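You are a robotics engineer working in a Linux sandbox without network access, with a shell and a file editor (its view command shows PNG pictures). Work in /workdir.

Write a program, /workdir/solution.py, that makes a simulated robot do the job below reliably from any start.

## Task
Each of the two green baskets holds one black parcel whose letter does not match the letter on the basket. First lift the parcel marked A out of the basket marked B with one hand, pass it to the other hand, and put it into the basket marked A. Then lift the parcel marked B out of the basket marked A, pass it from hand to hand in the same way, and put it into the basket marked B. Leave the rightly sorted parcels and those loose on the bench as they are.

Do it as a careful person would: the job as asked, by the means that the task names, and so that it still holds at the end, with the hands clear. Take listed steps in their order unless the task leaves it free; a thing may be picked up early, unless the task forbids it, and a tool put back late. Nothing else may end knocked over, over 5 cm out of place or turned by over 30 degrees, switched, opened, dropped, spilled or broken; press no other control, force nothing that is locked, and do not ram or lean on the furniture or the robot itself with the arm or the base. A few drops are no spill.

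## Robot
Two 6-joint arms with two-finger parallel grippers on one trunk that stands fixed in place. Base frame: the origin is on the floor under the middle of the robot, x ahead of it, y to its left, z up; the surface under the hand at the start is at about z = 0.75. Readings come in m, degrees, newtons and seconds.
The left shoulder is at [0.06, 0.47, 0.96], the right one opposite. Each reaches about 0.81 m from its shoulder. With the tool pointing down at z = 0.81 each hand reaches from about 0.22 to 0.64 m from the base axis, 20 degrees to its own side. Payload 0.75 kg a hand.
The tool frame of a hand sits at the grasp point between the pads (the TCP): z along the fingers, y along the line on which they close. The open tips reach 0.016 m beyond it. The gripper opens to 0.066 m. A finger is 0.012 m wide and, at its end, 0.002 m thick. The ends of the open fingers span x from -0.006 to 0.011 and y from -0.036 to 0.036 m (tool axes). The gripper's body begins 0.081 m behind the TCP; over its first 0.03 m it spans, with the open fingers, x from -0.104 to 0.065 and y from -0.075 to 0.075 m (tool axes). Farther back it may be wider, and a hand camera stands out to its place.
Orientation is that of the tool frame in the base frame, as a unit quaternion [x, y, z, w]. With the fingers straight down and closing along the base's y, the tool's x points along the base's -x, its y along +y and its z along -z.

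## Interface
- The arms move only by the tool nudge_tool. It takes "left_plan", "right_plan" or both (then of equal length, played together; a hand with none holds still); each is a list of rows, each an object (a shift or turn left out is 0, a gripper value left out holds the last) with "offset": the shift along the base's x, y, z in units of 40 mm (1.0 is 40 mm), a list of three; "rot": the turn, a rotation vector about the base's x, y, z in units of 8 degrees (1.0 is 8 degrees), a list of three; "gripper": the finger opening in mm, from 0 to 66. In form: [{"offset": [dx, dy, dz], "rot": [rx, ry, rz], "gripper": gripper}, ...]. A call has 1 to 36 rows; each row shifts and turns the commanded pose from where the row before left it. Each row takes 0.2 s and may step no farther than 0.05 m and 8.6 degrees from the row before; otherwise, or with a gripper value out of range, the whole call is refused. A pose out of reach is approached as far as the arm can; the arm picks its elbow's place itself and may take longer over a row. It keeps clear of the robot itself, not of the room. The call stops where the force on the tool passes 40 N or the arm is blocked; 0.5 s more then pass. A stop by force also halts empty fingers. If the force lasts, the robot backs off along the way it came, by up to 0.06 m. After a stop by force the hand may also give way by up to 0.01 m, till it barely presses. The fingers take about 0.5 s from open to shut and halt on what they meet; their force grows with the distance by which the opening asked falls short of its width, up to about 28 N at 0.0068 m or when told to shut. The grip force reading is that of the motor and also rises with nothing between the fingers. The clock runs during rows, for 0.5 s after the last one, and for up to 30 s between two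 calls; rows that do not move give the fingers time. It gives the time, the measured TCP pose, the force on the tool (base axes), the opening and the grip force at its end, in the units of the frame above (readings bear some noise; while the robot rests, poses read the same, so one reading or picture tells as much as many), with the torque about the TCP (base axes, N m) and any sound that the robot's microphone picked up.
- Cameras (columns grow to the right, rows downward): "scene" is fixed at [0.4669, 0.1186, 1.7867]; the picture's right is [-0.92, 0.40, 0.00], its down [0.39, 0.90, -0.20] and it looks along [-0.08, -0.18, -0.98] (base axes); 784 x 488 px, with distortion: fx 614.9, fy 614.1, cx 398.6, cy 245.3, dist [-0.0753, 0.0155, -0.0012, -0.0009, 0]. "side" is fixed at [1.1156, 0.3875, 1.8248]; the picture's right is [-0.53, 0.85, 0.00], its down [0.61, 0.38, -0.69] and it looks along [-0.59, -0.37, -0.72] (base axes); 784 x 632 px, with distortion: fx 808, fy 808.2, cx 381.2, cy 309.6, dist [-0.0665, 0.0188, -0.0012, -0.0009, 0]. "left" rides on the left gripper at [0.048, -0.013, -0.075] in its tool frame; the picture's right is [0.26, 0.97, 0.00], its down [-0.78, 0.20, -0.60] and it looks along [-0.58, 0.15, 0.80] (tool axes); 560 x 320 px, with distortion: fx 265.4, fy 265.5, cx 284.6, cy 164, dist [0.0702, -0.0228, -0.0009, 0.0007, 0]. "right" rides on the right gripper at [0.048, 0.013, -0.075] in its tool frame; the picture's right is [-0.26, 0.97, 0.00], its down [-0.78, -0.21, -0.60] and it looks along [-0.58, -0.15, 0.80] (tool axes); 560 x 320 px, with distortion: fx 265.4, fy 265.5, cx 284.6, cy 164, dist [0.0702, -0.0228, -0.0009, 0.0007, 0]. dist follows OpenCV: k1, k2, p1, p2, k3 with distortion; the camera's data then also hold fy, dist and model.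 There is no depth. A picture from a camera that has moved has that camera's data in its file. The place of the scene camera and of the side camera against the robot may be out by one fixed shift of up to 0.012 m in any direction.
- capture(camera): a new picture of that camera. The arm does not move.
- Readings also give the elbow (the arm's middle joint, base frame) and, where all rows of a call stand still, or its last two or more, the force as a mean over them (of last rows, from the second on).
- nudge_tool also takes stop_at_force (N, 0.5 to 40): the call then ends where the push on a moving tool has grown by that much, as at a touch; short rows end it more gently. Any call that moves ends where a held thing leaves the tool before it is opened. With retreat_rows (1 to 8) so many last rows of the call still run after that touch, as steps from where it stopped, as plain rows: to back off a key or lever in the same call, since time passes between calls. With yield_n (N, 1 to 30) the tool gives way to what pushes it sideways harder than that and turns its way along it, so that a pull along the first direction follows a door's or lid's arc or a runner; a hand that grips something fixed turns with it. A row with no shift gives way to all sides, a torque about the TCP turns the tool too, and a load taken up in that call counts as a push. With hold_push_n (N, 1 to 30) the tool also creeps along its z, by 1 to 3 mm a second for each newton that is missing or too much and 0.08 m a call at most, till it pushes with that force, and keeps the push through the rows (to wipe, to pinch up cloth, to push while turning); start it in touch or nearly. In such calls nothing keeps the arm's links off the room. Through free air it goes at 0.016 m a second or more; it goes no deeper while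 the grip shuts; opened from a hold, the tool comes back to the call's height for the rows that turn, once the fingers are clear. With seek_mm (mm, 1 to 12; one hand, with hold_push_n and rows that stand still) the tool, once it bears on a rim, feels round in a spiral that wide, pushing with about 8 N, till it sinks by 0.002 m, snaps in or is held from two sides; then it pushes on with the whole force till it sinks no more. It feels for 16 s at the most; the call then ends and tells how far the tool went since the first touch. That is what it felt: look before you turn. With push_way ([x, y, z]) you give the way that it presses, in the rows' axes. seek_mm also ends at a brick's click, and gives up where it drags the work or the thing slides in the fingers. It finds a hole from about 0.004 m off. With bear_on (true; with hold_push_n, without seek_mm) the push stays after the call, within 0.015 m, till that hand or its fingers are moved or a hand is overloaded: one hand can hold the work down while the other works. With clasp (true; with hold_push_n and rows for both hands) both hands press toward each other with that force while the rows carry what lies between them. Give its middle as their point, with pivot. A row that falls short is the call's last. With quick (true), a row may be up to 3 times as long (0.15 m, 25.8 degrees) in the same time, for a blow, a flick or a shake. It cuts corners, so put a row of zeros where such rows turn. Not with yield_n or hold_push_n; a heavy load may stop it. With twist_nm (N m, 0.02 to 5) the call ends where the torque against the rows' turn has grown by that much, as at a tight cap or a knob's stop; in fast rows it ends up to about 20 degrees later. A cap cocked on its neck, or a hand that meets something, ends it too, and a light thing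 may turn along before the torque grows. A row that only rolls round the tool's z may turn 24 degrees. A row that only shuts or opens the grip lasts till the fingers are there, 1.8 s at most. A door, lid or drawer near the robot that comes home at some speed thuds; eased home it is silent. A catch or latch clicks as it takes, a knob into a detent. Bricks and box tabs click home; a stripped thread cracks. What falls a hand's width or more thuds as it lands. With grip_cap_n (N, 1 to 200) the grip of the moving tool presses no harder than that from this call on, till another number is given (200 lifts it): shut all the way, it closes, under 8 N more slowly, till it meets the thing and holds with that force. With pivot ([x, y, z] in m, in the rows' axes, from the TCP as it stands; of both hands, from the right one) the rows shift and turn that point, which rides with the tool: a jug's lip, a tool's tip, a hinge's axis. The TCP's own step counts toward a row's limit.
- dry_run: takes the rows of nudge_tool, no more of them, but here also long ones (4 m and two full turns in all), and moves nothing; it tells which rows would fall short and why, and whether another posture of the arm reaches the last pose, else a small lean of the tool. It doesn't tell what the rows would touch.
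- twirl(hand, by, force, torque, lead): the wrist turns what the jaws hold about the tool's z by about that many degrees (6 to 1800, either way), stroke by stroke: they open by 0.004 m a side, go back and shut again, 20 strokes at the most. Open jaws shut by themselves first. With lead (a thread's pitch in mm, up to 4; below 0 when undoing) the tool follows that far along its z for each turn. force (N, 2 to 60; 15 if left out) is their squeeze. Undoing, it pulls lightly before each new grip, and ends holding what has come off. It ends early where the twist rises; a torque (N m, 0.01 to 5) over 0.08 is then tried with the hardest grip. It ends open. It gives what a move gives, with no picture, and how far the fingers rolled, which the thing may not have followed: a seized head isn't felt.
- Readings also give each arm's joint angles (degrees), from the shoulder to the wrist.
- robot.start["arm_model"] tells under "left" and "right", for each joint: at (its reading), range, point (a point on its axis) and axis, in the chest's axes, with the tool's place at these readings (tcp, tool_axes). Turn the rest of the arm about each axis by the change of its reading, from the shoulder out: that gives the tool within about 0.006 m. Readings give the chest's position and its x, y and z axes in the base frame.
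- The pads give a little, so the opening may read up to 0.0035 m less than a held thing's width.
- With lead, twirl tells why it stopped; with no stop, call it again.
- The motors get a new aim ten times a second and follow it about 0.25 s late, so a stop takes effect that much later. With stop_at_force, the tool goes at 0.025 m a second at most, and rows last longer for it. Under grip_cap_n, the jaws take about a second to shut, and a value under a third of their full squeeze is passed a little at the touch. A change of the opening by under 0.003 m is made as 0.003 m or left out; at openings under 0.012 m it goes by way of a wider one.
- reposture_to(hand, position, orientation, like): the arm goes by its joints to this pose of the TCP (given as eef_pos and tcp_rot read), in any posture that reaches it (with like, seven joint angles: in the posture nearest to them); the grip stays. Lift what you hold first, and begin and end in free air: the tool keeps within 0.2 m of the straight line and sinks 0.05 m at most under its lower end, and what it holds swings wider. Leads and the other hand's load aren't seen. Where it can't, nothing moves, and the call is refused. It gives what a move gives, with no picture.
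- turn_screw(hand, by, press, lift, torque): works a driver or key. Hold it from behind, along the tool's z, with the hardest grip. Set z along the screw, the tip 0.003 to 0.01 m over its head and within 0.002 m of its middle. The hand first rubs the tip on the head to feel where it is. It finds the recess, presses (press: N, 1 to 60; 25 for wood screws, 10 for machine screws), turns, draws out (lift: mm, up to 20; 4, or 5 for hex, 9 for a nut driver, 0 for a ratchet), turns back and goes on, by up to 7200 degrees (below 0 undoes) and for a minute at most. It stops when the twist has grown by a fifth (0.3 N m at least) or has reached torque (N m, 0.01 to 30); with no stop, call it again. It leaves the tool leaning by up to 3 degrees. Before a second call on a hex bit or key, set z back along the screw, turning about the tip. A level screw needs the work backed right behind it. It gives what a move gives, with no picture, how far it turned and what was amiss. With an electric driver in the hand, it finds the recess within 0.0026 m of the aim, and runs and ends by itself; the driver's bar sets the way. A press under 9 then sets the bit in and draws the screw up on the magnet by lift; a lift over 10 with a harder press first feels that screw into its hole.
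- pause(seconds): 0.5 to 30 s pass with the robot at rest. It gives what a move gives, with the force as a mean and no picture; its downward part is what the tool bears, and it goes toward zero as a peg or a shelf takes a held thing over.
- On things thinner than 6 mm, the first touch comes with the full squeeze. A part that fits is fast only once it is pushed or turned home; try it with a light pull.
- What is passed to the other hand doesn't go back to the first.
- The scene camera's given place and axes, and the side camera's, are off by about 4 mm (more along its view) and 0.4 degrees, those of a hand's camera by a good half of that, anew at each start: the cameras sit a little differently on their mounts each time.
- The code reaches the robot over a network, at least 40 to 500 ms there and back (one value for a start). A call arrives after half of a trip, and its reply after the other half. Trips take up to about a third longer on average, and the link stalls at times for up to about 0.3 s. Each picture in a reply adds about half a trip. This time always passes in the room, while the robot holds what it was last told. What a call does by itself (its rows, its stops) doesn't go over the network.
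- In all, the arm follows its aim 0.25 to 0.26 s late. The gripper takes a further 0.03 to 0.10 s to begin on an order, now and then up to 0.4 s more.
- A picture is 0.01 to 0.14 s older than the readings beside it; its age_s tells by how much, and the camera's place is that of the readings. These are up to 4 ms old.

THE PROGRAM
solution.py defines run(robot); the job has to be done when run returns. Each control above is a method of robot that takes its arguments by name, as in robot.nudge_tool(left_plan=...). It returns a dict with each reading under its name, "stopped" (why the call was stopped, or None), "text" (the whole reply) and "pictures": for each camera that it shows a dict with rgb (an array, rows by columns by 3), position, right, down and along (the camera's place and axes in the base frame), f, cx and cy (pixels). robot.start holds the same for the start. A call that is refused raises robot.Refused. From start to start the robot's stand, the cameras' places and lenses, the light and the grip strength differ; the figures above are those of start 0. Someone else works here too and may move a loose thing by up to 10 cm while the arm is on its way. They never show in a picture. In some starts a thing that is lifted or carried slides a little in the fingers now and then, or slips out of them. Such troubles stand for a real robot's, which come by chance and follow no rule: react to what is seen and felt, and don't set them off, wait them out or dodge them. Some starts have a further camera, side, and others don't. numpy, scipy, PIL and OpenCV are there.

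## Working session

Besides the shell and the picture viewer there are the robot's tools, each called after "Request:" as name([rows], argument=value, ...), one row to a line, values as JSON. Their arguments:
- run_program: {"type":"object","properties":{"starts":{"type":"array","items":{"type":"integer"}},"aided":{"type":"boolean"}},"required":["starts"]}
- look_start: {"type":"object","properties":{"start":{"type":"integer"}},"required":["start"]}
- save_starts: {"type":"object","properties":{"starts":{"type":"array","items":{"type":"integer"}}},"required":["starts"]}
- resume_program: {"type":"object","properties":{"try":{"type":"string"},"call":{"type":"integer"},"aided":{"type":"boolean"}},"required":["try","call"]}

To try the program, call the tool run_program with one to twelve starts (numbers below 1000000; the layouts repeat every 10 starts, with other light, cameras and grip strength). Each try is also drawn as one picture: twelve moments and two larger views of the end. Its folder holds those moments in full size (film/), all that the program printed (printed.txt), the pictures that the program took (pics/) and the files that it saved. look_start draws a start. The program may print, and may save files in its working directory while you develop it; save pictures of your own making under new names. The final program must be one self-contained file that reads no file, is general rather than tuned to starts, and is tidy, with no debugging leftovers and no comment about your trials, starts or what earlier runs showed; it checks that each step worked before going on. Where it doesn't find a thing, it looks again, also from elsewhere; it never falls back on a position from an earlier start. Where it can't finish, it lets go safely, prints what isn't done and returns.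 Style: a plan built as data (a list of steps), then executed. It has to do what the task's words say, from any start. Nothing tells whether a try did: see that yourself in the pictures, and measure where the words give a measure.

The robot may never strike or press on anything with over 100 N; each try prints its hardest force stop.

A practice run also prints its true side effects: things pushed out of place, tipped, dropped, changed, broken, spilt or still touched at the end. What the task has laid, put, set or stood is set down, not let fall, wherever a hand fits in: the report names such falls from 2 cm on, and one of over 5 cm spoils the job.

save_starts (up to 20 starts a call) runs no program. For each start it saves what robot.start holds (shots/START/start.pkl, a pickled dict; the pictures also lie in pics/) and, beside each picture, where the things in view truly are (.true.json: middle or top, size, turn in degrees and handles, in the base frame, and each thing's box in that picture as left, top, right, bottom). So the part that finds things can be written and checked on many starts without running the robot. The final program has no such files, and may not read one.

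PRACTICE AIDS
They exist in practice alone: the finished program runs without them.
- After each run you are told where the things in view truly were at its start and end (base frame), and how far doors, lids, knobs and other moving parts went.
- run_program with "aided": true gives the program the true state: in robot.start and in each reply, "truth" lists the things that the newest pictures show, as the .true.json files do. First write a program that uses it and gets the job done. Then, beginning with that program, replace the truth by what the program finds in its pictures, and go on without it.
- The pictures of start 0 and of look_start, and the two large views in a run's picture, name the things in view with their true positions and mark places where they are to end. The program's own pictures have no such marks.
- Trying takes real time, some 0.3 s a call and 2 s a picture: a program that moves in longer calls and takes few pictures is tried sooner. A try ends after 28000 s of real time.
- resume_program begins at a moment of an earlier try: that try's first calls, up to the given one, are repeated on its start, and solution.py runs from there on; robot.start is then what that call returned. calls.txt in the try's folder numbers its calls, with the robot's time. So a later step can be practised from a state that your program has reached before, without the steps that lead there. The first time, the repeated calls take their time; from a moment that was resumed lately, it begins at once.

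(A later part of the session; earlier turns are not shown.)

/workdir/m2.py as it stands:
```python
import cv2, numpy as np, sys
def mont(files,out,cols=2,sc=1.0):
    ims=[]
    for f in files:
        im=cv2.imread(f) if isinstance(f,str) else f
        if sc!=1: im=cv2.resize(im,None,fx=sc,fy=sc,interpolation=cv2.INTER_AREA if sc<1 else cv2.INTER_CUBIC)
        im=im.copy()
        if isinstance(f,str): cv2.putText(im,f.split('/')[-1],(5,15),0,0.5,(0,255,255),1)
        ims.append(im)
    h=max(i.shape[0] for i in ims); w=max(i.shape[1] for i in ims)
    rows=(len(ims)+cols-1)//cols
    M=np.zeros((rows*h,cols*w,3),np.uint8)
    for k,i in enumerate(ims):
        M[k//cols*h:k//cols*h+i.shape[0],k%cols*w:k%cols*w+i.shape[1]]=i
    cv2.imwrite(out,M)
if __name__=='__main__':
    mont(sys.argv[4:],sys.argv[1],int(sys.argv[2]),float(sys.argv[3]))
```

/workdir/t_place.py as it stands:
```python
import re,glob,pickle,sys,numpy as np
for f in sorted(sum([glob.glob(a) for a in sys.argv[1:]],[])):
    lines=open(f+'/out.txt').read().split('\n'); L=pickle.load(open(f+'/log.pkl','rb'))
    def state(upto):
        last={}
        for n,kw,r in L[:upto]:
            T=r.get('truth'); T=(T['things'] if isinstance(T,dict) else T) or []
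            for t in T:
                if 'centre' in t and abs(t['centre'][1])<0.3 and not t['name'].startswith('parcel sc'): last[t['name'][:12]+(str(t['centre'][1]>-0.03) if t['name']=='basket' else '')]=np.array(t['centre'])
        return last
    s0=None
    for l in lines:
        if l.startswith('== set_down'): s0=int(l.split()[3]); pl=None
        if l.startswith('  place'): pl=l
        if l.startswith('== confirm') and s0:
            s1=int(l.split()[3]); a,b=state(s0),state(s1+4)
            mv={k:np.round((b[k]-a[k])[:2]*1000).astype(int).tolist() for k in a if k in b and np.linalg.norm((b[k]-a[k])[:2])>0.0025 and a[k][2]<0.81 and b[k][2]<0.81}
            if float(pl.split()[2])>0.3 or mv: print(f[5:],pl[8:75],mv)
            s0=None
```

Request:
run_program(starts=[306,307,308,309,4410,4411,4412,4413,55514,55515,55516,55517])

```text
start 306: the program ran to its end; ended at 196 s after 107 calls; force stops 0; side effects: none; picture: runs/022_start306/film.png
truly, at the start (base frame, m): 11 by 5 by 3 cm boxed parcel middle [0.42, -0.13, 0.77], turned -90.0 degrees; basket middle [0.48, 0.13, 0.799], turned -90.0 degrees; 11 by 5 by 4 cm bundled parcel middle [0.47, 0.11, 0.775], turned -90.0 degrees; basket middle [0.48, -0.151, 0.8], turned -90.0 degrees; 11 by 7 by 5 cm bundled parcel middle [0.371, 0.081, 0.778], turned -91.0 degrees; parcel scale tare button middle [0.364, 0.305, 0.769], slid to -0.0 (shut 0.0, open 0.002); 13 by 7 by 5 cm bundled parcel middle [0.55, -0.192, 0.778], turned -92.0 degrees; 8 by 6 by 3 cm boxed parcel middle [0.575, 0.185, 0.767], turned -90.0 degrees; parcel scale middle [0.45, 0.36, 0.759], turned -90.0 degrees; 13 by 6 by 4 cm bundled parcel middle [0.576, -0.391, 0.772], turned -62.0 degrees
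truly, at the end (base frame, m): 11 by 5 by 3 cm boxed parcel middle [0.575, 0.111, 0.77], turned -179.0 degrees; basket middle [0.495, 0.129, 0.799], turned -89.0 degrees; 11 by 5 by 4 cm bundled parcel middle [0.427, -0.111, 0.775], turned -26.0 degrees; basket middle [0.48, -0.151, 0.8], turned -90.0 degrees; parcel scale middle [0.45, 0.36, 0.759], turned -90.0 degrees; unsealed soft mailer middle [0.42, 0.618, 0.765], turned -90.0 degrees; parcel scale tare button middle [0.364, 0.305, 0.769], slid to -0.0 (shut 0.0, open 0.002); 13 by 6 by 4 cm bundled parcel middle [0.576, -0.391, 0.772], turned -62.0 degrees; 10 by 8 by 4 cm soft parcel middle [0.65, -0.543, 0.768], turned -55.0 degrees; 13 by 7 by 5 cm bundled parcel middle [0.55, -0.192, 0.778], turned -92.0 degrees; 11 by 7 by 3 cm soft parcel middle [0.682, -0.364, 0.763], turned -133.0 degrees; 9 by 7 by 4 cm soft parcel middle [0.731, -0.48, 0.783], turned -23.0 degrees; 8 by 6 by 3 cm boxed parcel middle [0.589, 0.186, 0.767], turned -89.0 degrees
truly, parts that move: parcel scale tare button slides from 0 (shut) to 2 (open) mm: -0 at the start, -0 to -0 on the way, -0 at the end; label printer print key slides from 0 (shut) to 2 (open) mm: -0 at the start, -0 to -0 on the way, -0 at the end; label printer power key slides from 0 (shut) to 2 (open) mm: -0 at the start, -0 to -0 on the way, -0 at the end
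Both parcels lie in their baskets.

start 307: the program ran to its end; ended at 205 s after 104 calls; force stops 0; side effects: none; picture: runs/022_start307/film.png
truly, at the start (base frame, m): 11 by 5 by 3 cm boxed parcel middle [0.42, -0.18, 0.77], turned -90.0 degrees; basket middle [0.48, 0.08, 0.799], turned -90.0 degrees; 11 by 5 by 4 cm bundled parcel middle [0.47, 0.06, 0.775], turned -90.0 degrees; basket middle [0.48, -0.201, 0.8], turned -90.0 degrees; 11 by 7 by 5 cm bundled parcel middle [0.371, 0.031, 0.778], turned -91.0 degrees; parcel scale tare button middle [0.364, 0.255, 0.769], slid to -0.0 (shut 0.0, open 0.002); parcel scale middle [0.45, 0.31, 0.759], turned -90.0 degrees; 8 by 6 by 3 cm boxed parcel middle [0.575, 0.135, 0.767], turned -90.0 degrees; 13 by 7 by 5 cm bundled parcel middle [0.55, -0.242, 0.778], turned -92.0 degrees
truly, at the end (base frame, m): 11 by 5 by 3 cm boxed parcel middle [0.432, 0.153, 0.77], turned 0.0 degrees; basket middle [0.48, 0.08, 0.799], turned -90.0 degrees; 11 by 5 by 4 cm bundled parcel middle [0.427, -0.168, 0.775], turned -14.0 degrees; basket middle [0.48, -0.201, 0.8], turned -90.0 degrees; unsealed soft mailer middle [0.42, 0.568, 0.765], turned -90.0 degrees; parcel scale middle [0.45, 0.31, 0.759], turned -90.0 degrees; 13 by 6 by 4 cm bundled parcel middle [0.576, -0.441, 0.772], turned -62.0 degrees; parcel scale tare button middle [0.364, 0.255, 0.769], slid to -0.0 (shut 0.0, open 0.002); label printer print key middle [0.652, 0.55, 0.833], slid to -0.0 (shut 0.0, open 0.002); label printer power key middle [0.652, 0.63, 0.833], slid to -0.0 (shut 0.0, open 0.002); 13 by 7 by 5 cm bundled parcel middle [0.55, -0.242, 0.778], turned -92.0 degrees; 10 by 8 by 4 cm soft parcel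 middle [0.65, -0.593, 0.768], turned -55.0 degrees; 11 by 7 by 3 cm soft parcel middle [0.682, -0.414, 0.763], turned -133.0 degrees
truly, parts that move: parcel scale tare button slides from 0 (shut) to 2 (open) mm: -0 at the start, -0 to -0 on the way, -0 at the end; label printer print key slides from 0 (shut) to 2 (open) mm: -0 at the start, -0 to -0 on the way, -0 at the end; label printer power key slides from 0 (shut) to 2 (open) mm: -0 at the start, -0 to -0 on the way, -0 at the end
Both parcels lie in their baskets.

start 308: the program ran to its end; ended at 196 s after 108 calls; force stops 0; side effects: none; picture: runs/022_start308/film.png
truly, at the start (base frame, m): 11 by 5 by 3 cm boxed parcel middle [0.37, -0.13, 0.77], turned -90.0 degrees; basket middle [0.43, 0.13, 0.799], turned -90.0 degrees; 11 by 5 by 4 cm bundled parcel middle [0.42, 0.11, 0.775], turned -90.0 degrees; basket middle [0.43, -0.151, 0.8], turned -90.0 degrees; 11 by 7 by 5 cm bundled parcel middle [0.321, 0.081, 0.778], turned -91.0 degrees; parcel scale tare button middle [0.314, 0.305, 0.769], slid to -0.0 (shut 0.0, open 0.002); 8 by 6 by 3 cm boxed parcel middle [0.525, 0.185, 0.767], turned -90.0 degrees; parcel scale middle [0.4, 0.36, 0.759], turned -90.0 degrees; 13 by 7 by 5 cm bundled parcel middle [0.5, -0.192, 0.778], turned -92.0 degrees
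truly, at the end (base frame, m): 11 by 5 by 3 cm boxed parcel middle [0.502, 0.083, 0.77], turned 82.0 degrees; basket middle [0.43, 0.13, 0.799], turned -90.0 degrees; 11 by 5 by 4 cm bundled parcel middle [0.383, -0.124, 0.775], turned -13.0 degrees; basket middle [0.43, -0.151, 0.8], turned -90.0 degrees; parcel scale middle [0.4, 0.36, 0.759], turned -90.0 degrees; unsealed soft mailer middle [0.37, 0.618, 0.765], turned -90.0 degrees; parcel scale tare button middle [0.314, 0.305, 0.769], slid to -0.0 (shut 0.0, open 0.002); 13 by 6 by 4 cm bundled parcel middle [0.526, -0.391, 0.772], turned -62.0 degrees; label printer print key middle [0.602, 0.6, 0.833], slid to -0.0 (shut 0.0, open 0.002); 10 by 8 by 4 cm soft parcel middle [0.6, -0.543, 0.768], turned -55.0 degrees; label printer power key middle [0.602, 0.68, 0.833], slid to -0.0 (shut 0.0, open 0.002); 11 by 7 by 3 cm soft parcel middle [0.632, -0.364, 0.763], turned -133.0 degrees; 13 by 7 by 5 cm bundled parcel middle [0.5, -0.192, 0.778], turned -92.0 degrees; 9 by 7 by 4 cm soft parcel middle [0.681, -0.48, 0.783], turned -23.0 degrees; 8 by 6 by 3 cm boxed parcel middle [0.525, 0.185, 0.767], turned -90.0 degrees; 9 by 9 by 4 cm bundled parcel middle [0.648, -0.625, 0.776], turned -13.0 degrees
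truly, parts that move: parcel scale tare button slides from 0 (shut) to 2 (open) mm: -0 at the start, -0 to -0 on the way, -0 at the end; label printer print key slides from 0 (shut) to 2 (open) mm: -0 at the start, -0 to -0 on the way, -0 at the end; label printer power key slides from 0 (shut) to 2 (open) mm: -0 at the start, -0 to -0 on the way, -0 at the end; label printer lid turns from 0 (shut) to 105 (open) degrees: -0 at the start, -0 to -0 on the way, -0 at the end
Both parcels lie in their baskets.

start 309: the program ran to its end; ended at 288 s after 152 calls; force stops 0; side effects: none; picture: runs/022_start309/film.png
truly, at the start (base frame, m): 11 by 5 by 3 cm boxed parcel middle [0.42, -0.13, 0.77], turned -90.0 degrees; basket middle [0.48, 0.13, 0.799], turned -90.0 degrees; 11 by 5 by 4 cm bundled parcel middle [0.47, 0.11, 0.775], turned -90.0 degrees; basket middle [0.48, -0.151, 0.8], turned -90.0 degrees; 11 by 7 by 5 cm bundled parcel middle [0.371, 0.081, 0.778], turned -91.0 degrees; parcel scale tare button middle [0.364, 0.305, 0.769], slid to -0.0 (shut 0.0, open 0.002); 8 by 6 by 3 cm boxed parcel middle [0.575, 0.185, 0.767], turned -90.0 degrees; 13 by 7 by 5 cm bundled parcel middle [0.55, -0.192, 0.778], turned -92.0 degrees; parcel scale middle [0.45, 0.36, 0.759], turned -90.0 degrees
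truly, at the end (base frame, m): 11 by 5 by 3 cm boxed parcel middle [0.563, 0.082, 0.77], turned 86.0 degrees; basket middle [0.48, 0.13, 0.799], turned -90.0 degrees; 11 by 5 by 4 cm bundled parcel middle [0.428, -0.114, 0.775], turned -29.0 degrees; basket middle [0.48, -0.151, 0.8], turned -90.0 degrees; unsealed soft mailer middle [0.42, 0.618, 0.765], turned -90.0 degrees; parcel scale middle [0.45, 0.36, 0.759], turned -90.0 degrees; parcel scale tare button middle [0.364, 0.305, 0.769], slid to -0.0 (shut 0.0, open 0.002); 13 by 6 by 4 cm bundled parcel middle [0.576, -0.391, 0.772], turned -62.0 degrees; label printer print key middle [0.652, 0.6, 0.833], slid to -0.0 (shut 0.0, open 0.002); 10 by 8 by 4 cm soft parcel middle [0.65, -0.543, 0.768], turned -55.0 degrees; label printer power key middle [0.652, 0.68, 0.833], slid to -0.0 (shut 0.0, open 0.002); 13 by 7 by 5 cm bundled parcel middle [0.55, -0.192, 0.778], turned -92.0 degrees; 11 by 7 by 3 cm soft parcel middle [0.682, -0.364, 0.763], turned -133.0 degrees; 8 by 6 by 3 cm boxed parcel middle [0.575, 0.185, 0.767], turned -90.0 degrees; 9 by 7 by 4 cm soft parcel middle [0.731, -0.48, 0.783], turned -23.0 degrees
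truly, parts that move: parcel scale tare button slides from 0 (shut) to 2 (open) mm: -0 at the start, -0 to -0 on the way, -0 at the end; label printer print key slides from 0 (shut) to 2 (open) mm: -0 at the start, -0 to -0 on the way, -0 at the end; label printer power key slides from 0 (shut) to 2 (open) mm: -0 at the start, -0 to -0 on the way, -0 at the end
lift_out B: stopped in row 8 (left hand): the held thing left the tool; the commanded pose is now the measured one
lift_out B: the parcel is not where it was
Both parcels lie in their baskets.

start 4410: the program ran to its end; ended at 185 s after 112 calls; force stops 0; side effects: none; picture: runs/022_start4410/film.png
truly, at the start (base frame, m): 11 by 5 by 3 cm boxed parcel middle [0.42, -0.13, 0.77], turned -90.0 degrees; basket middle [0.48, 0.13, 0.799], turned -90.0 degrees; 11 by 5 by 4 cm bundled parcel middle [0.47, 0.11, 0.775], turned -90.0 degrees; basket middle [0.48, -0.151, 0.8], turned -90.0 degrees; 11 by 7 by 5 cm bundled parcel middle [0.371, 0.081, 0.778], turned -91.0 degrees; parcel scale tare button middle [0.364, 0.305, 0.769], slid to -0.0 (shut 0.0, open 0.002); parcel scale middle [0.45, 0.36, 0.759], turned -90.0 degrees; 8 by 6 by 3 cm boxed parcel middle [0.575, 0.185, 0.767], turned -90.0 degrees; 13 by 7 by 5 cm bundled parcel middle [0.55, -0.192, 0.778], turned -92.0 degrees
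truly, at the end (base frame, m): 11 by 5 by 3 cm boxed parcel middle [0.565, 0.083, 0.77], turned 89.0 degrees; basket middle [0.479, 0.13, 0.799], turned -90.0 degrees; 11 by 5 by 4 cm bundled parcel middle [0.426, -0.108, 0.775], turned -31.0 degrees; basket middle [0.48, -0.151, 0.8], turned -90.0 degrees; parcel scale middle [0.45, 0.36, 0.759], turned -90.0 degrees; unsealed soft mailer middle [0.42, 0.618, 0.765], turned -90.0 degrees; parcel scale tare button middle [0.364, 0.305, 0.769], slid to -0.0 (shut 0.0, open 0.002); 13 by 6 by 4 cm bundled parcel middle [0.576, -0.391, 0.772], turned -62.0 degrees; label printer print key middle [0.652, 0.6, 0.833], slid to -0.0 (shut 0.0, open 0.002); 10 by 8 by 4 cm soft parcel middle [0.65, -0.543, 0.768], turned -55.0 degrees; label printer power key middle [0.652, 0.68, 0.833], slid to -0.0 (shut 0.0, open 0.002); 13 by 7 by 5 cm bundled parcel middle [0.55, -0.192, 0.778], turned -92.0 degrees; 11 by 7 by 3 cm soft parcel middle [0.682, -0.364, 0.763], turned -133.0 degrees; 8 by 6 by 3 cm boxed parcel middle [0.574, 0.185, 0.767], turned -90.0 degrees; 9 by 7 by 4 cm soft parcel middle [0.731, -0.48, 0.783], turned -23.0 degrees
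truly, parts that move: parcel scale tare button slides from 0 (shut) to 2 (open) mm: -0 at the start, -0 to -0 on the way, -0 at the end; label printer print key slides from 0 (shut) to 2 (open) mm: -0 at the start, -0 to -0 on the way, -0 at the end; label printer power key slides from 0 (shut) to 2 (open) mm: -0 at the start, -0 to -0 on the way, -0 at the end
Both parcels lie in their baskets.

start 4411: the program ran to its end; ended at 184 s after 104 calls; force stops 0; side effects: none; picture: runs/022_start4411/film.png
truly, at the start (base frame, m): 11 by 5 by 3 cm boxed parcel middle [0.42, -0.18, 0.77], turned -90.0 degrees; basket middle [0.48, 0.08, 0.799], turned -90.0 degrees; 11 by 5 by 4 cm bundled parcel middle [0.47, 0.06, 0.775], turned -90.0 degrees; basket middle [0.48, -0.201, 0.8], turned -90.0 degrees; 11 by 7 by 5 cm bundled parcel middle [0.371, 0.031, 0.778], turned -91.0 degrees; parcel scale tare button middle [0.364, 0.255, 0.769], slid to -0.0 (shut 0.0, open 0.002); 8 by 6 by 3 cm boxed parcel middle [0.575, 0.135, 0.767], turned -90.0 degrees; parcel scale middle [0.45, 0.31, 0.759], turned -90.0 degrees; 13 by 7 by 5 cm bundled parcel middle [0.55, -0.242, 0.778], turned -92.0 degrees
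truly, at the end (base frame, m): 11 by 5 by 3 cm boxed parcel middle [0.441, 0.156, 0.77], turned -178.0 degrees; basket middle [0.48, 0.08, 0.799], turned -90.0 degrees; 11 by 5 by 4 cm bundled parcel middle [0.436, -0.165, 0.775], turned -19.0 degrees; basket middle [0.48, -0.201, 0.8], turned -90.0 degrees; unsealed soft mailer middle [0.42, 0.568, 0.765], turned -90.0 degrees; parcel scale middle [0.45, 0.31, 0.759], turned -90.0 degrees; parcel scale tare button middle [0.364, 0.255, 0.769], slid to -0.0 (shut 0.0, open 0.002); 13 by 6 by 4 cm bundled parcel middle [0.576, -0.441, 0.772], turned -62.0 degrees; label printer print key middle [0.652, 0.55, 0.833], slid to -0.0 (shut 0.0, open 0.002); label printer power key middle [0.652, 0.63, 0.833], slid to -0.0 (shut 0.0, open 0.002); 13 by 7 by 5 cm bundled parcel middle [0.55, -0.242, 0.778], turned -92.0 degrees; 10 by 8 by 4 cm soft parcel middle [0.65, -0.593, 0.768], turned -55.0 degrees; 11 by 7 by 3 cm soft parcel middle [0.682, -0.414, 0.763], turned -133.0 degrees; label printer middle [0.717, 0.59, 0.791], turned -90.0 degrees
truly, parts that move: parcel scale tare button slides from 0 (shut) to 2 (open) mm: -0 at the start, -0 to -0 on the way, -0 at the end; label printer print key slides from 0 (shut) to 2 (open) mm: -0 at the start, -0 to -0 on the way, -0 at the end; label printer power key slides from 0 (shut) to 2 (open) mm: -0 at the start, -0 to -0 on the way, -0 at the end
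Both parcels lie in their baskets.

start 4412: the program ran to its end; ended at 176 s after 108 calls; force stops 0; side effects: none; picture: runs/022_start4412/film.png
truly, at the start (base frame, m): 11 by 5 by 3 cm boxed parcel middle [0.37, -0.13, 0.77], turned -90.0 degrees; basket middle [0.43, 0.13, 0.799], turned -90.0 degrees; 11 by 5 by 4 cm bundled parcel middle [0.42, 0.11, 0.775], turned -90.0 degrees; basket middle [0.43, -0.151, 0.8], turned -90.0 degrees; 13 by 7 by 5 cm bundled parcel middle [0.5, -0.192, 0.778], turned -92.0 degrees; 11 by 7 by 5 cm bundled parcel middle [0.321, 0.081, 0.778], turned -91.0 degrees; parcel scale tare button middle [0.314, 0.305, 0.769], slid to -0.0 (shut 0.0, open 0.002); 8 by 6 by 3 cm boxed parcel middle [0.525, 0.185, 0.767], turned -90.0 degrees; 13 by 6 by 4 cm bundled parcel middle [0.526, -0.391, 0.772], turned -62.0 degrees; parcel scale middle [0.4, 0.36, 0.759], turned -90.0 degrees
truly, at the end (base frame, m): 11 by 5 by 3 cm boxed parcel middle [0.511, 0.078, 0.77], turned 90.0 degrees; basket middle [0.43, 0.13, 0.799], turned -90.0 degrees; 11 by 5 by 4 cm bundled parcel middle [0.38, -0.123, 0.775], turned 167.0 degrees; basket middle [0.43, -0.151, 0.8], turned -90.0 degrees; parcel scale middle [0.4, 0.36, 0.759], turned -90.0 degrees; unsealed soft mailer middle [0.37, 0.618, 0.765], turned -90.0 degrees; parcel scale tare button middle [0.314, 0.305, 0.769], slid to -0.0 (shut 0.0, open 0.002); 13 by 6 by 4 cm bundled parcel middle [0.526, -0.391, 0.772], turned -62.0 degrees; label printer print key middle [0.602, 0.6, 0.833], slid to -0.0 (shut 0.0, open 0.002); 10 by 8 by 4 cm soft parcel middle [0.6, -0.543, 0.768], turned -55.0 degrees; label printer power key middle [0.602,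 0.68, 0.833], slid to -0.0 (shut 0.0, open 0.002); 11 by 7 by 3 cm soft parcel middle [0.632, -0.364, 0.763], turned -133.0 degrees; 13 by 7 by 5 cm bundled parcel middle [0.5, -0.192, 0.778], turned -92.0 degrees; 9 by 7 by 4 cm soft parcel middle [0.681, -0.48, 0.783], turned -23.0 degrees; 9 by 9 by 4 cm bundled parcel middle [0.648, -0.625, 0.776], turned -13.0 degrees; 8 by 6 by 3 cm boxed parcel middle [0.525, 0.185, 0.767], turned -90.0 degrees
truly, parts that move: parcel scale tare button slides from 0 (shut) to 2 (open) mm: -0 at the start, -0 to -0 on the way, -0 at the end; label printer print key slides from 0 (shut) to 2 (open) mm: -0 at the start, -0 to -0 on the way, -0 at the end; label printer power key slides from 0 (shut) to 2 (open) mm: -0 at the start, -0 to -0 on the way, -0 at the end
Both parcels lie in their baskets.

start 4413: the program ran to its end; ended at 185 s after 106 calls; force stops 0; side effects: none; picture: runs/022_start4413/film.png
truly, at the start (base frame, m): 11 by 5 by 3 cm boxed parcel middle [0.42, -0.13, 0.77], turned -90.0 degrees; basket middle [0.48, 0.13, 0.799], turned -90.0 degrees; 11 by 5 by 4 cm bundled parcel middle [0.47, 0.11, 0.775], turned -90.0 degrees; basket middle [0.48, -0.151, 0.8], turned -90.0 degrees; 11 by 7 by 5 cm bundled parcel middle [0.371, 0.081, 0.778], turned -91.0 degrees; parcel scale tare button middle [0.364, 0.305, 0.769], slid to -0.0 (shut 0.0, open 0.002); 13 by 7 by 5 cm bundled parcel middle [0.55, -0.192, 0.778], turned -92.0 degrees
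truly, at the end (base frame, m): 11 by 5 by 3 cm boxed parcel middle [0.428, 0.2, 0.77], turned -178.0 degrees; basket middle [0.48, 0.13, 0.799], turned -90.0 degrees; 11 by 5 by 4 cm bundled parcel middle [0.423, -0.109, 0.775], turned -28.0 degrees; basket middle [0.48, -0.151, 0.8], turned -90.0 degrees; parcel scale middle [0.45, 0.36, 0.759], turned -90.0 degrees; parcel scale tare button middle [0.364, 0.305, 0.769], slid to -0.0 (shut 0.0, open 0.002); 13 by 6 by 4 cm bundled parcel middle [0.576, -0.391, 0.772], turned -62.0 degrees; label printer print key middle [0.652, 0.6, 0.833], slid to -0.0 (shut 0.0, open 0.002); 10 by 8 by 4 cm soft parcel middle [0.65, -0.543, 0.768], turned -55.0 degrees; 13 by 7 by 5 cm bundled parcel middle [0.55, -0.192, 0.778], turned -92.0 degrees; 11 by 7 by 3 cm soft parcel middle [0.682, -0.364, 0.763], turned -133.0 degrees; 8 by 6 by 3 cm boxed parcel middle [0.575, 0.185, 0.767], turned -90.0 degrees; 9 by 7 by 4 cm soft parcel middle [0.731, -0.48, 0.783], turned -23.0 degrees
truly, parts that move: parcel scale tare button slides from 0 (shut) to 2 (open) mm: -0 at the start, -0 to -0 on the way, -0 at the end; label printer print key slides from 0 (shut) to 2 (open) mm: -0 at the start, -0 to -0 on the way, -0 at the end; label printer power key slides from 0 (shut) to 2 (open) mm: -0 at the start, -0 to -0 on the way, -0 at the end
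Both parcels lie in their baskets.

start 55514: the program ran to its end; ended at 173 s after 107 calls; force stops 0; side effects: none; picture: runs/022_start55514/film.png
truly, at the start (base frame, m): 11 by 5 by 3 cm boxed parcel middle [0.42, -0.18, 0.77], turned -90.0 degrees; basket middle [0.48, 0.08, 0.799], turned -90.0 degrees; 11 by 5 by 4 cm bundled parcel middle [0.47, 0.06, 0.775], turned -90.0 degrees; basket middle [0.48, -0.201, 0.8], turned -90.0 degrees; 11 by 7 by 5 cm bundled parcel middle [0.371, 0.031, 0.778], turned -91.0 degrees; parcel scale tare button middle [0.364, 0.255, 0.769], slid to -0.0 (shut 0.0, open 0.002); 8 by 6 by 3 cm boxed parcel middle [0.575, 0.135, 0.767], turned -90.0 degrees; 13 by 7 by 5 cm bundled parcel middle [0.55, -0.242, 0.778], turned -92.0 degrees; parcel scale middle [0.45, 0.31, 0.759], turned -90.0 degrees
truly, at the end (base frame, m): 11 by 5 by 3 cm boxed parcel middle [0.569, 0.034, 0.77], turned -90.0 degrees; basket middle [0.48, 0.08, 0.799], turned -90.0 degrees; 11 by 5 by 4 cm bundled parcel middle [0.433, -0.164, 0.775], turned -19.0 degrees; basket middle [0.48, -0.201, 0.8], turned -90.0 degrees; unsealed soft mailer middle [0.42, 0.568, 0.765], turned -90.0 degrees; parcel scale middle [0.45, 0.31, 0.759], turned -90.0 degrees; parcel scale tare button middle [0.364, 0.255, 0.769], slid to -0.0 (shut 0.0, open 0.002); 13 by 6 by 4 cm bundled parcel middle [0.576, -0.441, 0.772], turned -62.0 degrees; label printer print key middle [0.652, 0.55, 0.833], slid to -0.0 (shut 0.0, open 0.002); 13 by 7 by 5 cm bundled parcel middle [0.55, -0.242, 0.778], turned -92.0 degrees; 10 by 8 by 4 cm soft parcel middle [0.65, -0.593, 0.768], turned -55.0 degrees; 11 by 7 by 3 cm soft parcel middle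 [0.682, -0.414, 0.763], turned -133.0 degrees; label printer middle [0.717, 0.59, 0.791], turned -90.0 degrees
truly, parts that move: parcel scale tare button slides from 0 (shut) to 2 (open) mm: -0 at the start, -0 to -0 on the way, -0 at the end; label printer print key slides from 0 (shut) to 2 (open) mm: -0 at the start, -0 to -0 on the way, -0 at the end; label printer power key slides from 0 (shut) to 2 (open) mm: -0 at the start, -0 to -0 on the way, -0 at the end
Both parcels lie in their baskets.

start 55515: the program ran to its end; ended at 171 s after 106 calls; force stops 0; side effects: none; picture: runs/022_start55515/film.png
truly, at the start (base frame, m): 11 by 5 by 3 cm boxed parcel middle [0.37, -0.13, 0.77], turned -90.0 degrees; basket middle [0.43, 0.13, 0.799], turned -90.0 degrees; 11 by 5 by 4 cm bundled parcel middle [0.42, 0.11, 0.775], turned -90.0 degrees; basket middle [0.43, -0.151, 0.8], turned -90.0 degrees; 11 by 7 by 5 cm bundled parcel middle [0.321, 0.081, 0.778], turned -91.0 degrees; 13 by 7 by 5 cm bundled parcel middle [0.5, -0.192, 0.778], turned -92.0 degrees; parcel scale tare button middle [0.314, 0.305, 0.769], slid to -0.0 (shut 0.0, open 0.002); 8 by 6 by 3 cm boxed parcel middle [0.525, 0.185, 0.767], turned -90.0 degrees; 13 by 6 by 4 cm bundled parcel middle [0.526, -0.391, 0.772], turned -62.0 degrees; parcel scale middle [0.4, 0.36, 0.759], turned -90.0 degrees
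truly, at the end (base frame, m): 11 by 5 by 3 cm boxed parcel middle [0.518, 0.088, 0.77], turned 91.0 degrees; basket middle [0.43, 0.13, 0.799], turned -90.0 degrees; 11 by 5 by 4 cm bundled parcel middle [0.381, -0.116, 0.775], turned 167.0 degrees; basket middle [0.43, -0.151, 0.8], turned -90.0 degrees; parcel scale middle [0.4, 0.36, 0.759], turned -90.0 degrees; parcel scale tare button middle [0.314, 0.305, 0.769], slid to -0.0 (shut 0.0, open 0.002); 13 by 6 by 4 cm bundled parcel middle [0.526, -0.391, 0.772], turned -62.0 degrees; 10 by 8 by 4 cm soft parcel middle [0.6, -0.543, 0.768], turned -55.0 degrees; 11 by 7 by 3 cm soft parcel middle [0.632, -0.364, 0.763], turned -133.0 degrees; 13 by 7 by 5 cm bundled parcel middle [0.5, -0.192, 0.778], turned -92.0 degrees; 9 by 7 by 4 cm soft parcel middle [0.681, -0.48, 0.783], turned -23.0 degrees; 9 by 9 by 4 cm bundled parcel middle [0.648, -0.625, 0.776], turned -13.0 degrees; 8 by 6 by 3 cm boxed parcel middle [0.525, 0.185, 0.767], turned -90.0 degrees; 15 by 10 by 3 cm soft parcel middle [0.698, -0.554, 0.765], turned -80.0 degrees
truly, parts that move: parcel scale tare button slides from 0 (shut) to 2 (open) mm: -0 at the start, -0 to -0 on the way, -0 at the end; label printer print key slides from 0 (shut) to 2 (open) mm: -0 at the start, -0 to -0 on the way, -0 at the end; label printer power key slides from 0 (shut) to 2 (open) mm: -0 at the start, -0 to -0 on the way, -0 at the end; label printer lid turns from 0 (shut) to 105 (open) degrees: -0 at the start, -0 to -0 on the way, -0 at the end
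Both parcels lie in their baskets.

start 55516: the program ran to its end; ended at 175 s after 104 calls; force stops 0; side effects: none; picture: runs/022_start55516/film.png
truly, at the start (base frame, m): 11 by 5 by 3 cm boxed parcel middle [0.42, -0.13, 0.77], turned -90.0 degrees; basket middle [0.48, 0.13, 0.799], turned -90.0 degrees; 11 by 5 by 4 cm bundled parcel middle [0.47, 0.11, 0.775], turned -90.0 degrees; basket middle [0.48, -0.151, 0.8], turned -90.0 degrees; 11 by 7 by 5 cm bundled parcel middle [0.371, 0.081, 0.778], turned -91.0 degrees; parcel scale tare button middle [0.364, 0.305, 0.769], slid to -0.0 (shut 0.0, open 0.002); 13 by 7 by 5 cm bundled parcel middle [0.55, -0.192, 0.778], turned -92.0 degrees; parcel scale middle [0.45, 0.36, 0.759], turned -90.0 degrees; 8 by 6 by 3 cm boxed parcel middle [0.575, 0.185, 0.767], turned -90.0 degrees; 13 by 6 by 4 cm bundled parcel middle [0.576, -0.391, 0.772], turned -62.0 degrees
truly, at the end (base frame, m): 11 by 5 by 3 cm boxed parcel middle [0.418, 0.206, 0.77], turned -177.0 degrees; basket middle [0.48, 0.131, 0.799], turned -90.0 degrees; 11 by 5 by 4 cm bundled parcel middle [0.423, -0.107, 0.775], turned -29.0 degrees; basket middle [0.48, -0.151, 0.8], turned -90.0 degrees; parcel scale middle [0.45, 0.36, 0.759], turned -90.0 degrees; unsealed soft mailer middle [0.42, 0.618, 0.765], turned -90.0 degrees; parcel scale tare button middle [0.364, 0.305, 0.769], slid to -0.0 (shut 0.0, open 0.002); 13 by 6 by 4 cm bundled parcel middle [0.576, -0.391, 0.772], turned -62.0 degrees; label printer print key middle [0.652, 0.6, 0.833], slid to -0.0 (shut 0.0, open 0.002); 10 by 8 by 4 cm soft parcel middle [0.65, -0.543, 0.768], turned -55.0 degrees; 13 by 7 by 5 cm bundled parcel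 middle [0.55, -0.192, 0.778], turned -92.0 degrees; 11 by 7 by 3 cm soft parcel middle [0.682, -0.364, 0.763], turned -133.0 degrees; 8 by 6 by 3 cm boxed parcel middle [0.575, 0.186, 0.767], turned -90.0 degrees; 9 by 7 by 4 cm soft parcel middle [0.731, -0.48, 0.783], turned -23.0 degrees
truly, parts that move: parcel scale tare button slides from 0 (shut) to 2 (open) mm: -0 at the start, -0 to -0 on the way, -0 at the end; label printer print key slides from 0 (shut) to 2 (open) mm: -0 at the start, -0 to -0 on the way, -0 at the end; label printer power key slides from 0 (shut) to 2 (open) mm: -0 at the start, -0 to -0 on the way, -0 at the end
Both parcels lie in their baskets.

start 55517: the program ran to its end; ended at 272 s after 150 calls; force stops 0; side effects: none; picture: runs/022_start55517/film.png
truly, at the start (base frame, m): 11 by 5 by 3 cm boxed parcel middle [0.42, -0.18, 0.77], turned -90.0 degrees; basket middle [0.48, 0.08, 0.799], turned -90.0 degrees; 11 by 5 by 4 cm bundled parcel middle [0.47, 0.06, 0.775], turned -90.0 degrees; basket middle [0.48, -0.201, 0.8], turned -90.0 degrees; 11 by 7 by 5 cm bundled parcel middle [0.371, 0.031, 0.778], turned -91.0 degrees; parcel scale tare button middle [0.364, 0.255, 0.769], slid to -0.0 (shut 0.0, open 0.002); 13 by 7 by 5 cm bundled parcel middle [0.55, -0.242, 0.778], turned -92.0 degrees; 8 by 6 by 3 cm boxed parcel middle [0.575, 0.135, 0.767], turned -90.0 degrees; parcel scale middle [0.45, 0.31, 0.759], turned -90.0 degrees; 13 by 6 by 4 cm bundled parcel middle [0.576, -0.441, 0.772], turned -62.0 degrees
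truly, at the end (base frame, m): 11 by 5 by 3 cm boxed parcel middle [0.417, 0.15, 0.77], turned 4.0 degrees; basket middle [0.48, 0.08, 0.799], turned -90.0 degrees; 11 by 5 by 4 cm bundled parcel middle [0.422, -0.17, 0.775], turned -15.0 degrees; basket middle [0.48, -0.201, 0.8], turned -90.0 degrees; unsealed soft mailer middle [0.42, 0.568, 0.765], turned -90.0 degrees; parcel scale middle [0.45, 0.31, 0.759], turned -90.0 degrees; parcel scale tare button middle [0.364, 0.255, 0.769], slid to -0.0 (shut 0.0, open 0.002); 13 by 6 by 4 cm bundled parcel middle [0.576, -0.441, 0.772], turned -62.0 degrees; label printer print key middle [0.652, 0.55, 0.833], slid to -0.0 (shut 0.0, open 0.002); 13 by 7 by 5 cm bundled parcel middle [0.55, -0.242, 0.778], turned -92.0 degrees; 10 by 8 by 4 cm soft parcel middle [0.65, -0.593, 0.768], turned -55.0 degrees; 11 by 7 by 3 cm soft parcel middle [0.682, -0.414, 0.763], turned -133.0 degrees; label printer middle [0.717, 0.59, 0.791], turned -90.0 degrees
truly, parts that move: parcel scale tare button slides from 0 (shut) to 2 (open) mm: -0 at the start, -0 to -0 on the way, -0 at the end; label printer print key slides from 0 (shut) to 2 (open) mm: -0 at the start, -0 to -0 on the way, -0 at the end; label printer power key slides from 0 (shut) to 2 (open) mm: -0 at the start, -0 to -0 on the way, -0 at the end
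lift_out A: stopped in row 6 (right hand): the held thing left the tool; the commanded pose is now the measured one
lift_out A: the parcel is not where it was
Both parcels lie in their baskets.
```

```bash
cd /workdir && python t_place.py 'runs/022*'; grep -n -A32 '== set_down' runs/022_start306/out.txt | head -36 | cut -c1-190; ls runs/022_start306 | tr '\n' ' '
```

```text
022_start306 cost 3.01 at [ 85 -24] ang [179.5  -3.3   9.6] grip [36 25] 41.4 {}
022_start307 cost 2.48 at [-49  74] ang [179.7 -12.2  37.9] grip [36 25] 38.7 {}
022_start308 cost 2.36 at [ 72 -44] ang [ 81.  -11.4  11. ] grip [36 25] 38.3 {}
022_start309 cost 1.87 at [ 81 -45] ang [86.2 -8.1  8.8] grip [33 27] 29.1 {}
022_start4410 cost 2.90 at [ 87 -47] ang [ 87.6 -12.7  12.1] grip [35 23] 40.5 {}
022_start4411 cost 1.95 at [-44  74] ang [181.7 -12.2  31.9] grip [33 25] 37.1 {}
022_start4412 cost 1.85 at [ 84 -45] ang [87.8 -9.8  8.2] grip [34 26] 33.3 {}
022_start4413 cost 1.56 at [-43  73] ang [182.5 -11.8  31.4] grip [30 26] 38.9 {}
022_start55514 cost 2.46 at [ 86 -47] ang [ 87.7 -11.7  10.8] grip [35 26] 36.1 {}
022_start55515 cost 1.83 at [ 83 -46] ang [ 86.5 -10.1   9.1] grip [35 27] 34.5 {}
022_start55516 cost 1.52 at [-58  72] ang [182.9 -11.6  37.5] grip [39 26] 35.9 {}
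022_start55517 cost 2.43 at [-59  71] ang [185.   -9.7  44.1] grip [34 24] 42.6 {}
44:== set_down call 49 t=92
45-  place cost 2.64 at [ 82 -27] ang [178.9  -2.5  10.7] grip [33 22] 34.4
46-  look 52 left err[0 2 0][-0.2  0.1  1. ] p80:0.95 
47-  look 53 scene err[-1  4 14][-0.3  0.2  0.1] K0:1.00 K1:1.00 p128:1.00 p80:0.94 
48-  place cost 2.45 at [ 83 -27] ang [179.6  -2.5  10.7] grip [34 24] 33.9
49-  look 55 left err[-2  3  1][-1.2  1.8  0.2] p80:0.94 p108:1.00 
50-  look 56 scene err[-1  4 14][-0.3  0.2  0.1] K0:1.00 K1:1.00 p128:1.00 p80:0.94 
51-  place cost 3.01 at [ 85 -24] ang [179.5  -3.3   9.6] grip [36 25] 41.4
52-    mv 57 left to [533  93 819] err [-3 -1  6] F [ 1. -2.  6.]
53-    mv 58 left to [533  93 819] err [-2 -1 -2] F [-13.  14.   3.]
54-    mv 59 left to [528  95 780] err [4 1 7] F [ 3. -3.  7.]
55-    mv 60 left to [529  95 782] err [1 0 2] F [-12.  14.   7.]
56-    mv 63 left to [529  94 841] err [-1  1 -5] F [ 0.  1. -8.]
57-== confirm call 63 t=118
58-  look 65 scene err[-1  3 16][-0.3  0.2  0.1] K0:1.00 K1:1.00 p128:1.00 p112:1.00 p108:0.94 p104:1.00 p80:0.98 
59-== lift_out call 65 t=122
60-  grasp left cost 1.47 tcp [485 144 788] rel [41  0 30] z [-0.13 -0.01 -0.99] open 66
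61-  grasp right cost 14.54 tcp [484  62 793] rel [-41   0  34] z [ 0.34 -0.35 -0.87] open 62
62-    mv 68 left to [484 144 849] err [-2  3  2] F [ 2. -3.  6.]
63-  look 69 left err[ 0 -2 -2][-3.9  0.  -0.8] p112:0.97 p104:1.00 
64-    filled p104 0.96
65-    mv 70 left to [482 144 819] err [-1  0 -1] F [ 3. -3.  4.]
66-  look 71 left err[-1 -2 -2][-3.6 -0.6 -1.1] p112:1.00 p104:0.97 
67-    filled p104 0.95
68-    mv 72 left to [481 144 807] err [1 0 0] F [ 2. -3.  6.]
69-    mv 73 left to [482 144 796] err [1 0 1] F [-11.   7.   4.]
70-    mv 74 left to [482 143 786] err [0 1 0] F [ 4. -2.  4.]
71-  grip left 0 -> 49.6
72-== hand_over call 76 t=143
73-  meeting [453  74 898] x [-0.07 -1.   -0.06]
74-  look 79 scene err[-1  3 16][-0.3  0.2  0.1] K0:1.00 K1:1.00 p128:1.00 p108:0.98 p104:1.00 p80:0.98 
75-  look 82 right err[ 2  0 -4][-0.4 -0.1 -0.5] K1:0.80 p108:1.00 p104:1.00 p80:1.00 
76-  look 84 right err[ 2 -1 -4][-0.5 -0.3  0. ] K1:0.66 p108:0.96 p104:1.00 p80:1.00 
--
82:== set_down call 92 t=165
83-  place cost 0.11 at [-52  36] ang [-23.4  -0.   12.4] grip [32 26] 36.0
calls.txt film film.png log.pkl o004_scene.jpg o006_right.jpg o008_right.jpg o010_right.jpg o012_right.jpg o015_left.jpg o017_left.jpg o019_left.jpg o021_left.jpg o026_right.jpg o028_right.jpg o036_scene.jpg o039_left.jpg o041_left.jpg o043_left.jpg o052_left.jpg o053_scene.jpg o055_left.jpg o056_scene.jpg o065_scene.jpg o069_left.jpg o071_left.jpg o079_scene.jpg o082_right.jpg o084_right.jpg o086_right.jpg o095_right.jpg o096_scene.jpg o098_right.jpg o099_scene.jpg o107_scene.jpg out.txt pics printed.txt snaps.pkl solution.py 
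```

```bash
cd /workdir && head -43 runs/022_start306/out.txt | cut -c1-200 | grep -v ' mv '; cd runs/022_start306 && python ../../m2.py /workdir/view/a.png 3 0.9 o004_scene.jpg o006_right.jpg o008_right.jpg o028_right.jpg o041_left.jpg o055_left.jpg o053_scene.jpg o056_scene.jpg o065_scene.jpg
```

```text
== survey call 0 t=0
    rectangle 0.58 [ 476 -160]
    rectangle 0.50 [476 116]
    rectangle 0.58 [476 124]
    rectangle 0.50 [ 476 -156]
    rectangle 0.49 [ 440 -128]
    rectangle 0.32 [480 160]
    rectangle 0.49 [440  88]
    rectangle 0.32 [ 480 -200]
    rectangle 0.49 [ 516 -128]
    rectangle 0.32 [476 160]
  look 6 right err[ 3  0 -4][ 2.2 -1.  -1.6] K0:1.00 p128:0.92 
  look 8 right err[ 7  2 -1][-0.2 -0.6 -0.2] p128:0.94 p112:1.00 p108:1.00 p104:0.93 
  look 10 right err[ 3  0 -1][ 1.6 -0.8 -1.9] K0:0.89 
  look 12 right err[ 2  0 -1][ 1.4 -0.6 -2.1] K0:0.84 
  look 15 left err[ 0  0 -1][ 1.7 -1.9  0.7] K0:0.96 K1:0.65 p112:0.90 p104:0.96 
  look 17 left err[0 1 2][ 3.  -0.4  0.7] p128:0.97 p112:0.89 p108:1.00 p104:1.00 p80:1.00 
  look 19 left err[1 0 1][0.6 0.9 1.5] K1:1.00 p80:1.00 
  look 21 left err[ 2 -1  1][0.5 1.6 1.4] K1:0.97 p80:0.97 
  letters K0:-0.78 K1:0.46 p128:-0.44[123  66  43] p112:1.04[109  60  43] p108:0.87[109  46  33] p104:-0.60[106  48  39] p80:0.72[58 74 32] bench 753
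== lift_out call 21 t=42
  grasp left cost 12.11 tcp [423 -93 785] rel [41  0 28] z [-0.32 -0.29 -0.9 ] open 65
  grasp right cost 0.24 tcp [ 423 -101  782] rel [33  0 25] z [-0.09 -0.   -1.  ] open 66
  look 26 right err[2 0 1][ 1.7  1.2 -0.2] p108:1.00 
    filled p108 1.00
  look 28 right err[1 0 0][ 1.7  1.7 -0.5] p108:1.00 
    filled p108 1.00
  grip right 0 -> 45.9
== hand_over call 33 t=66
  meeting [ 401 -105  896] x [-0.01  1.   -0.  ]
  look 36 scene err[ 0  6 14][-0.2  0.1  0.2] K0:1.00 K1:1.00 p128:0.98 p112:0.98 p108:0.95 p104:1.00 p80:0.98 
  look 39 left err[1 4 2][ 2.1 -2.1 -0.4] K0:0.93 p128:0.92 p108:1.00 
  look 41 left err[2 5 3][ 2.2 -1.7 -0.7] K0:0.90 p128:0.92 p108:1.00 
  look 43 left err[2 5 4][ 2.1 -1.7 -0.7] K0:0.74 p128:0.92 p108:1.00 
  grip left 0 -> 45.6
```

View /workdir/view/a.png

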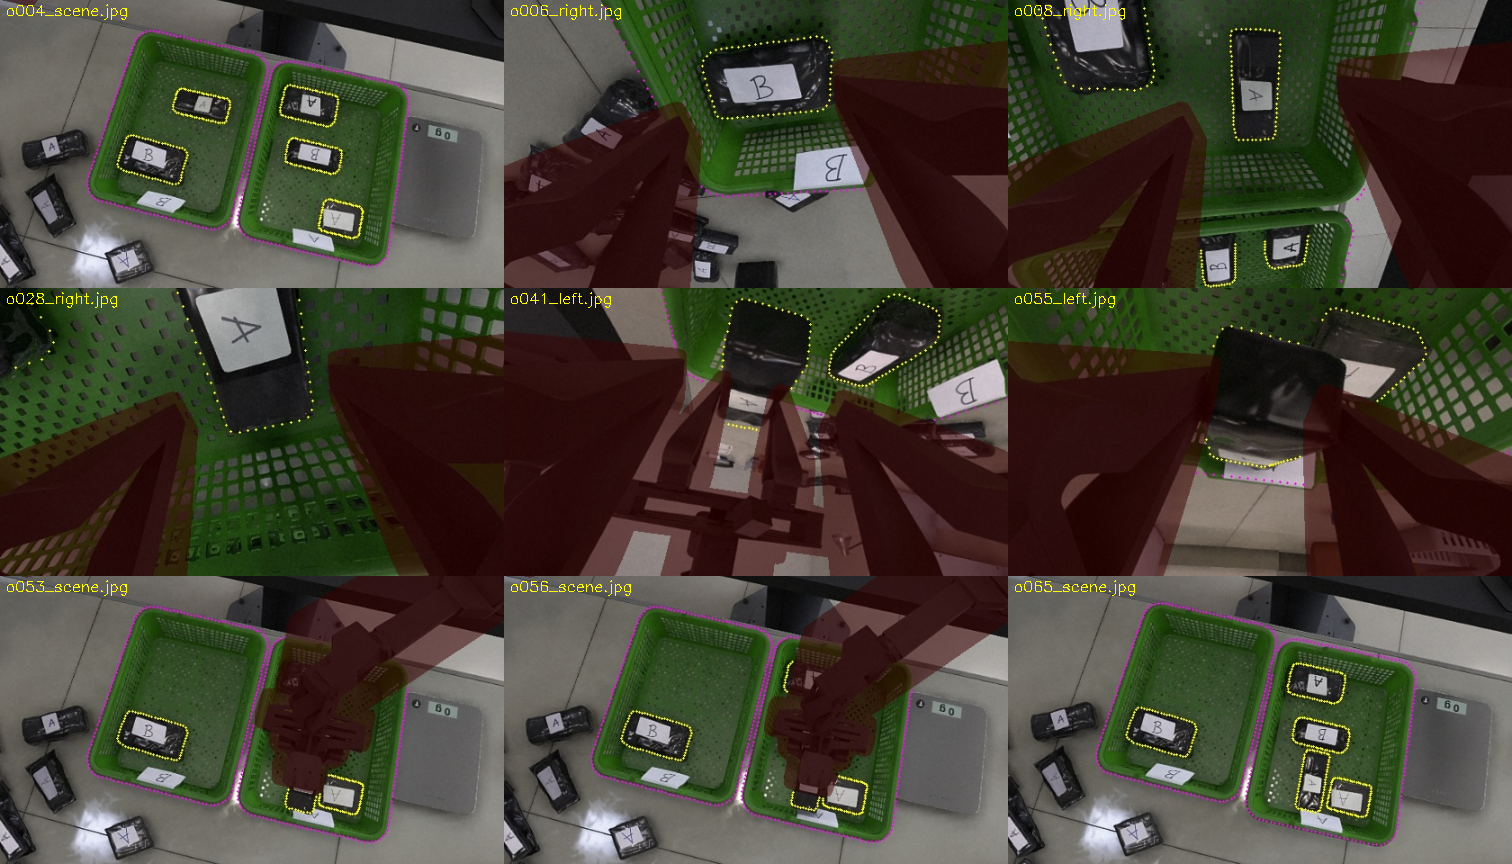

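```bash
cd /workdir && cat t_plan.py | head -40
```

```text
from devlib import *
S=build(('p1_base','p2_arms','p3_vision','p4_plan','p5_job')); np.set_printoptions(suppress=True,precision=3)
def each(w,c,v,rgb):
    if not w.baskets: w.find_baskets(v)
    else: w.update(v)
    w.discover(v); w.read_letters(v)
for f in sys.argv[1:]:
    w,T=replay(S,f,each); P=S.Planner(w)
    B,A=sorted(w.baskets,key=lambda b:b.looks_like_a)
    ps=[max([p for p in w.parcels if w.basket_of(p) is s],key=lambda p:p.evidence(l)) for l,s in (('A',B),('B',A))]
    for p,src,dst,nxt in ((ps[0],B,A,ps[1]),(ps[1],A,B,None)):
        g=min(w.arms,key=lambda a:np.linalg.norm(a.shoulder-p.middle())); r=w.arms[1-w.arms.index(g)]
        t=time.time(); c,grip,o=P.grasp(g,p,[]); print('grasp',g.name,round(c,2),grip[:3,3],grip[:3,2],o,round(time.time()-t,1))
        if grip[0,0]<0: grip=S.rigid(rotation=S.about(2,np.pi))@grip
        p.attach(g,S.inverse(S.grip_pose(*S.grip_numbers(grip))),S.Job.HELD)
        m=P.meeting(p,r,src); G=m@S.inverse(p.local()); R=m@P.second_grip(p); print(' meet',m[:3,3],m[:3,0],g.margin(G),r.margin(R))
        r.base=R; w.belief.forget(r.slots,r.ERROR); p.attach(r,S.inverse(P.second_grip(p)),S.Job.HELD)
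        for k in range(2):
            t=time.time(); n,c=P.place(p,dst,0.058,[],nxt); print(' place',round(c,2),n[:2]-dst.middle()[:2],np.degrees(n[2:]),np.degrees(S.grip_numbers(S.inverse(p.local()))[2]),r.margin(P.landing(p,n)[1]),round(time.time()-t,1))
        p.attach(w.bench,S.rigid((*n[:2],.004),S.about(2,n[2])),w.RESTING)
```

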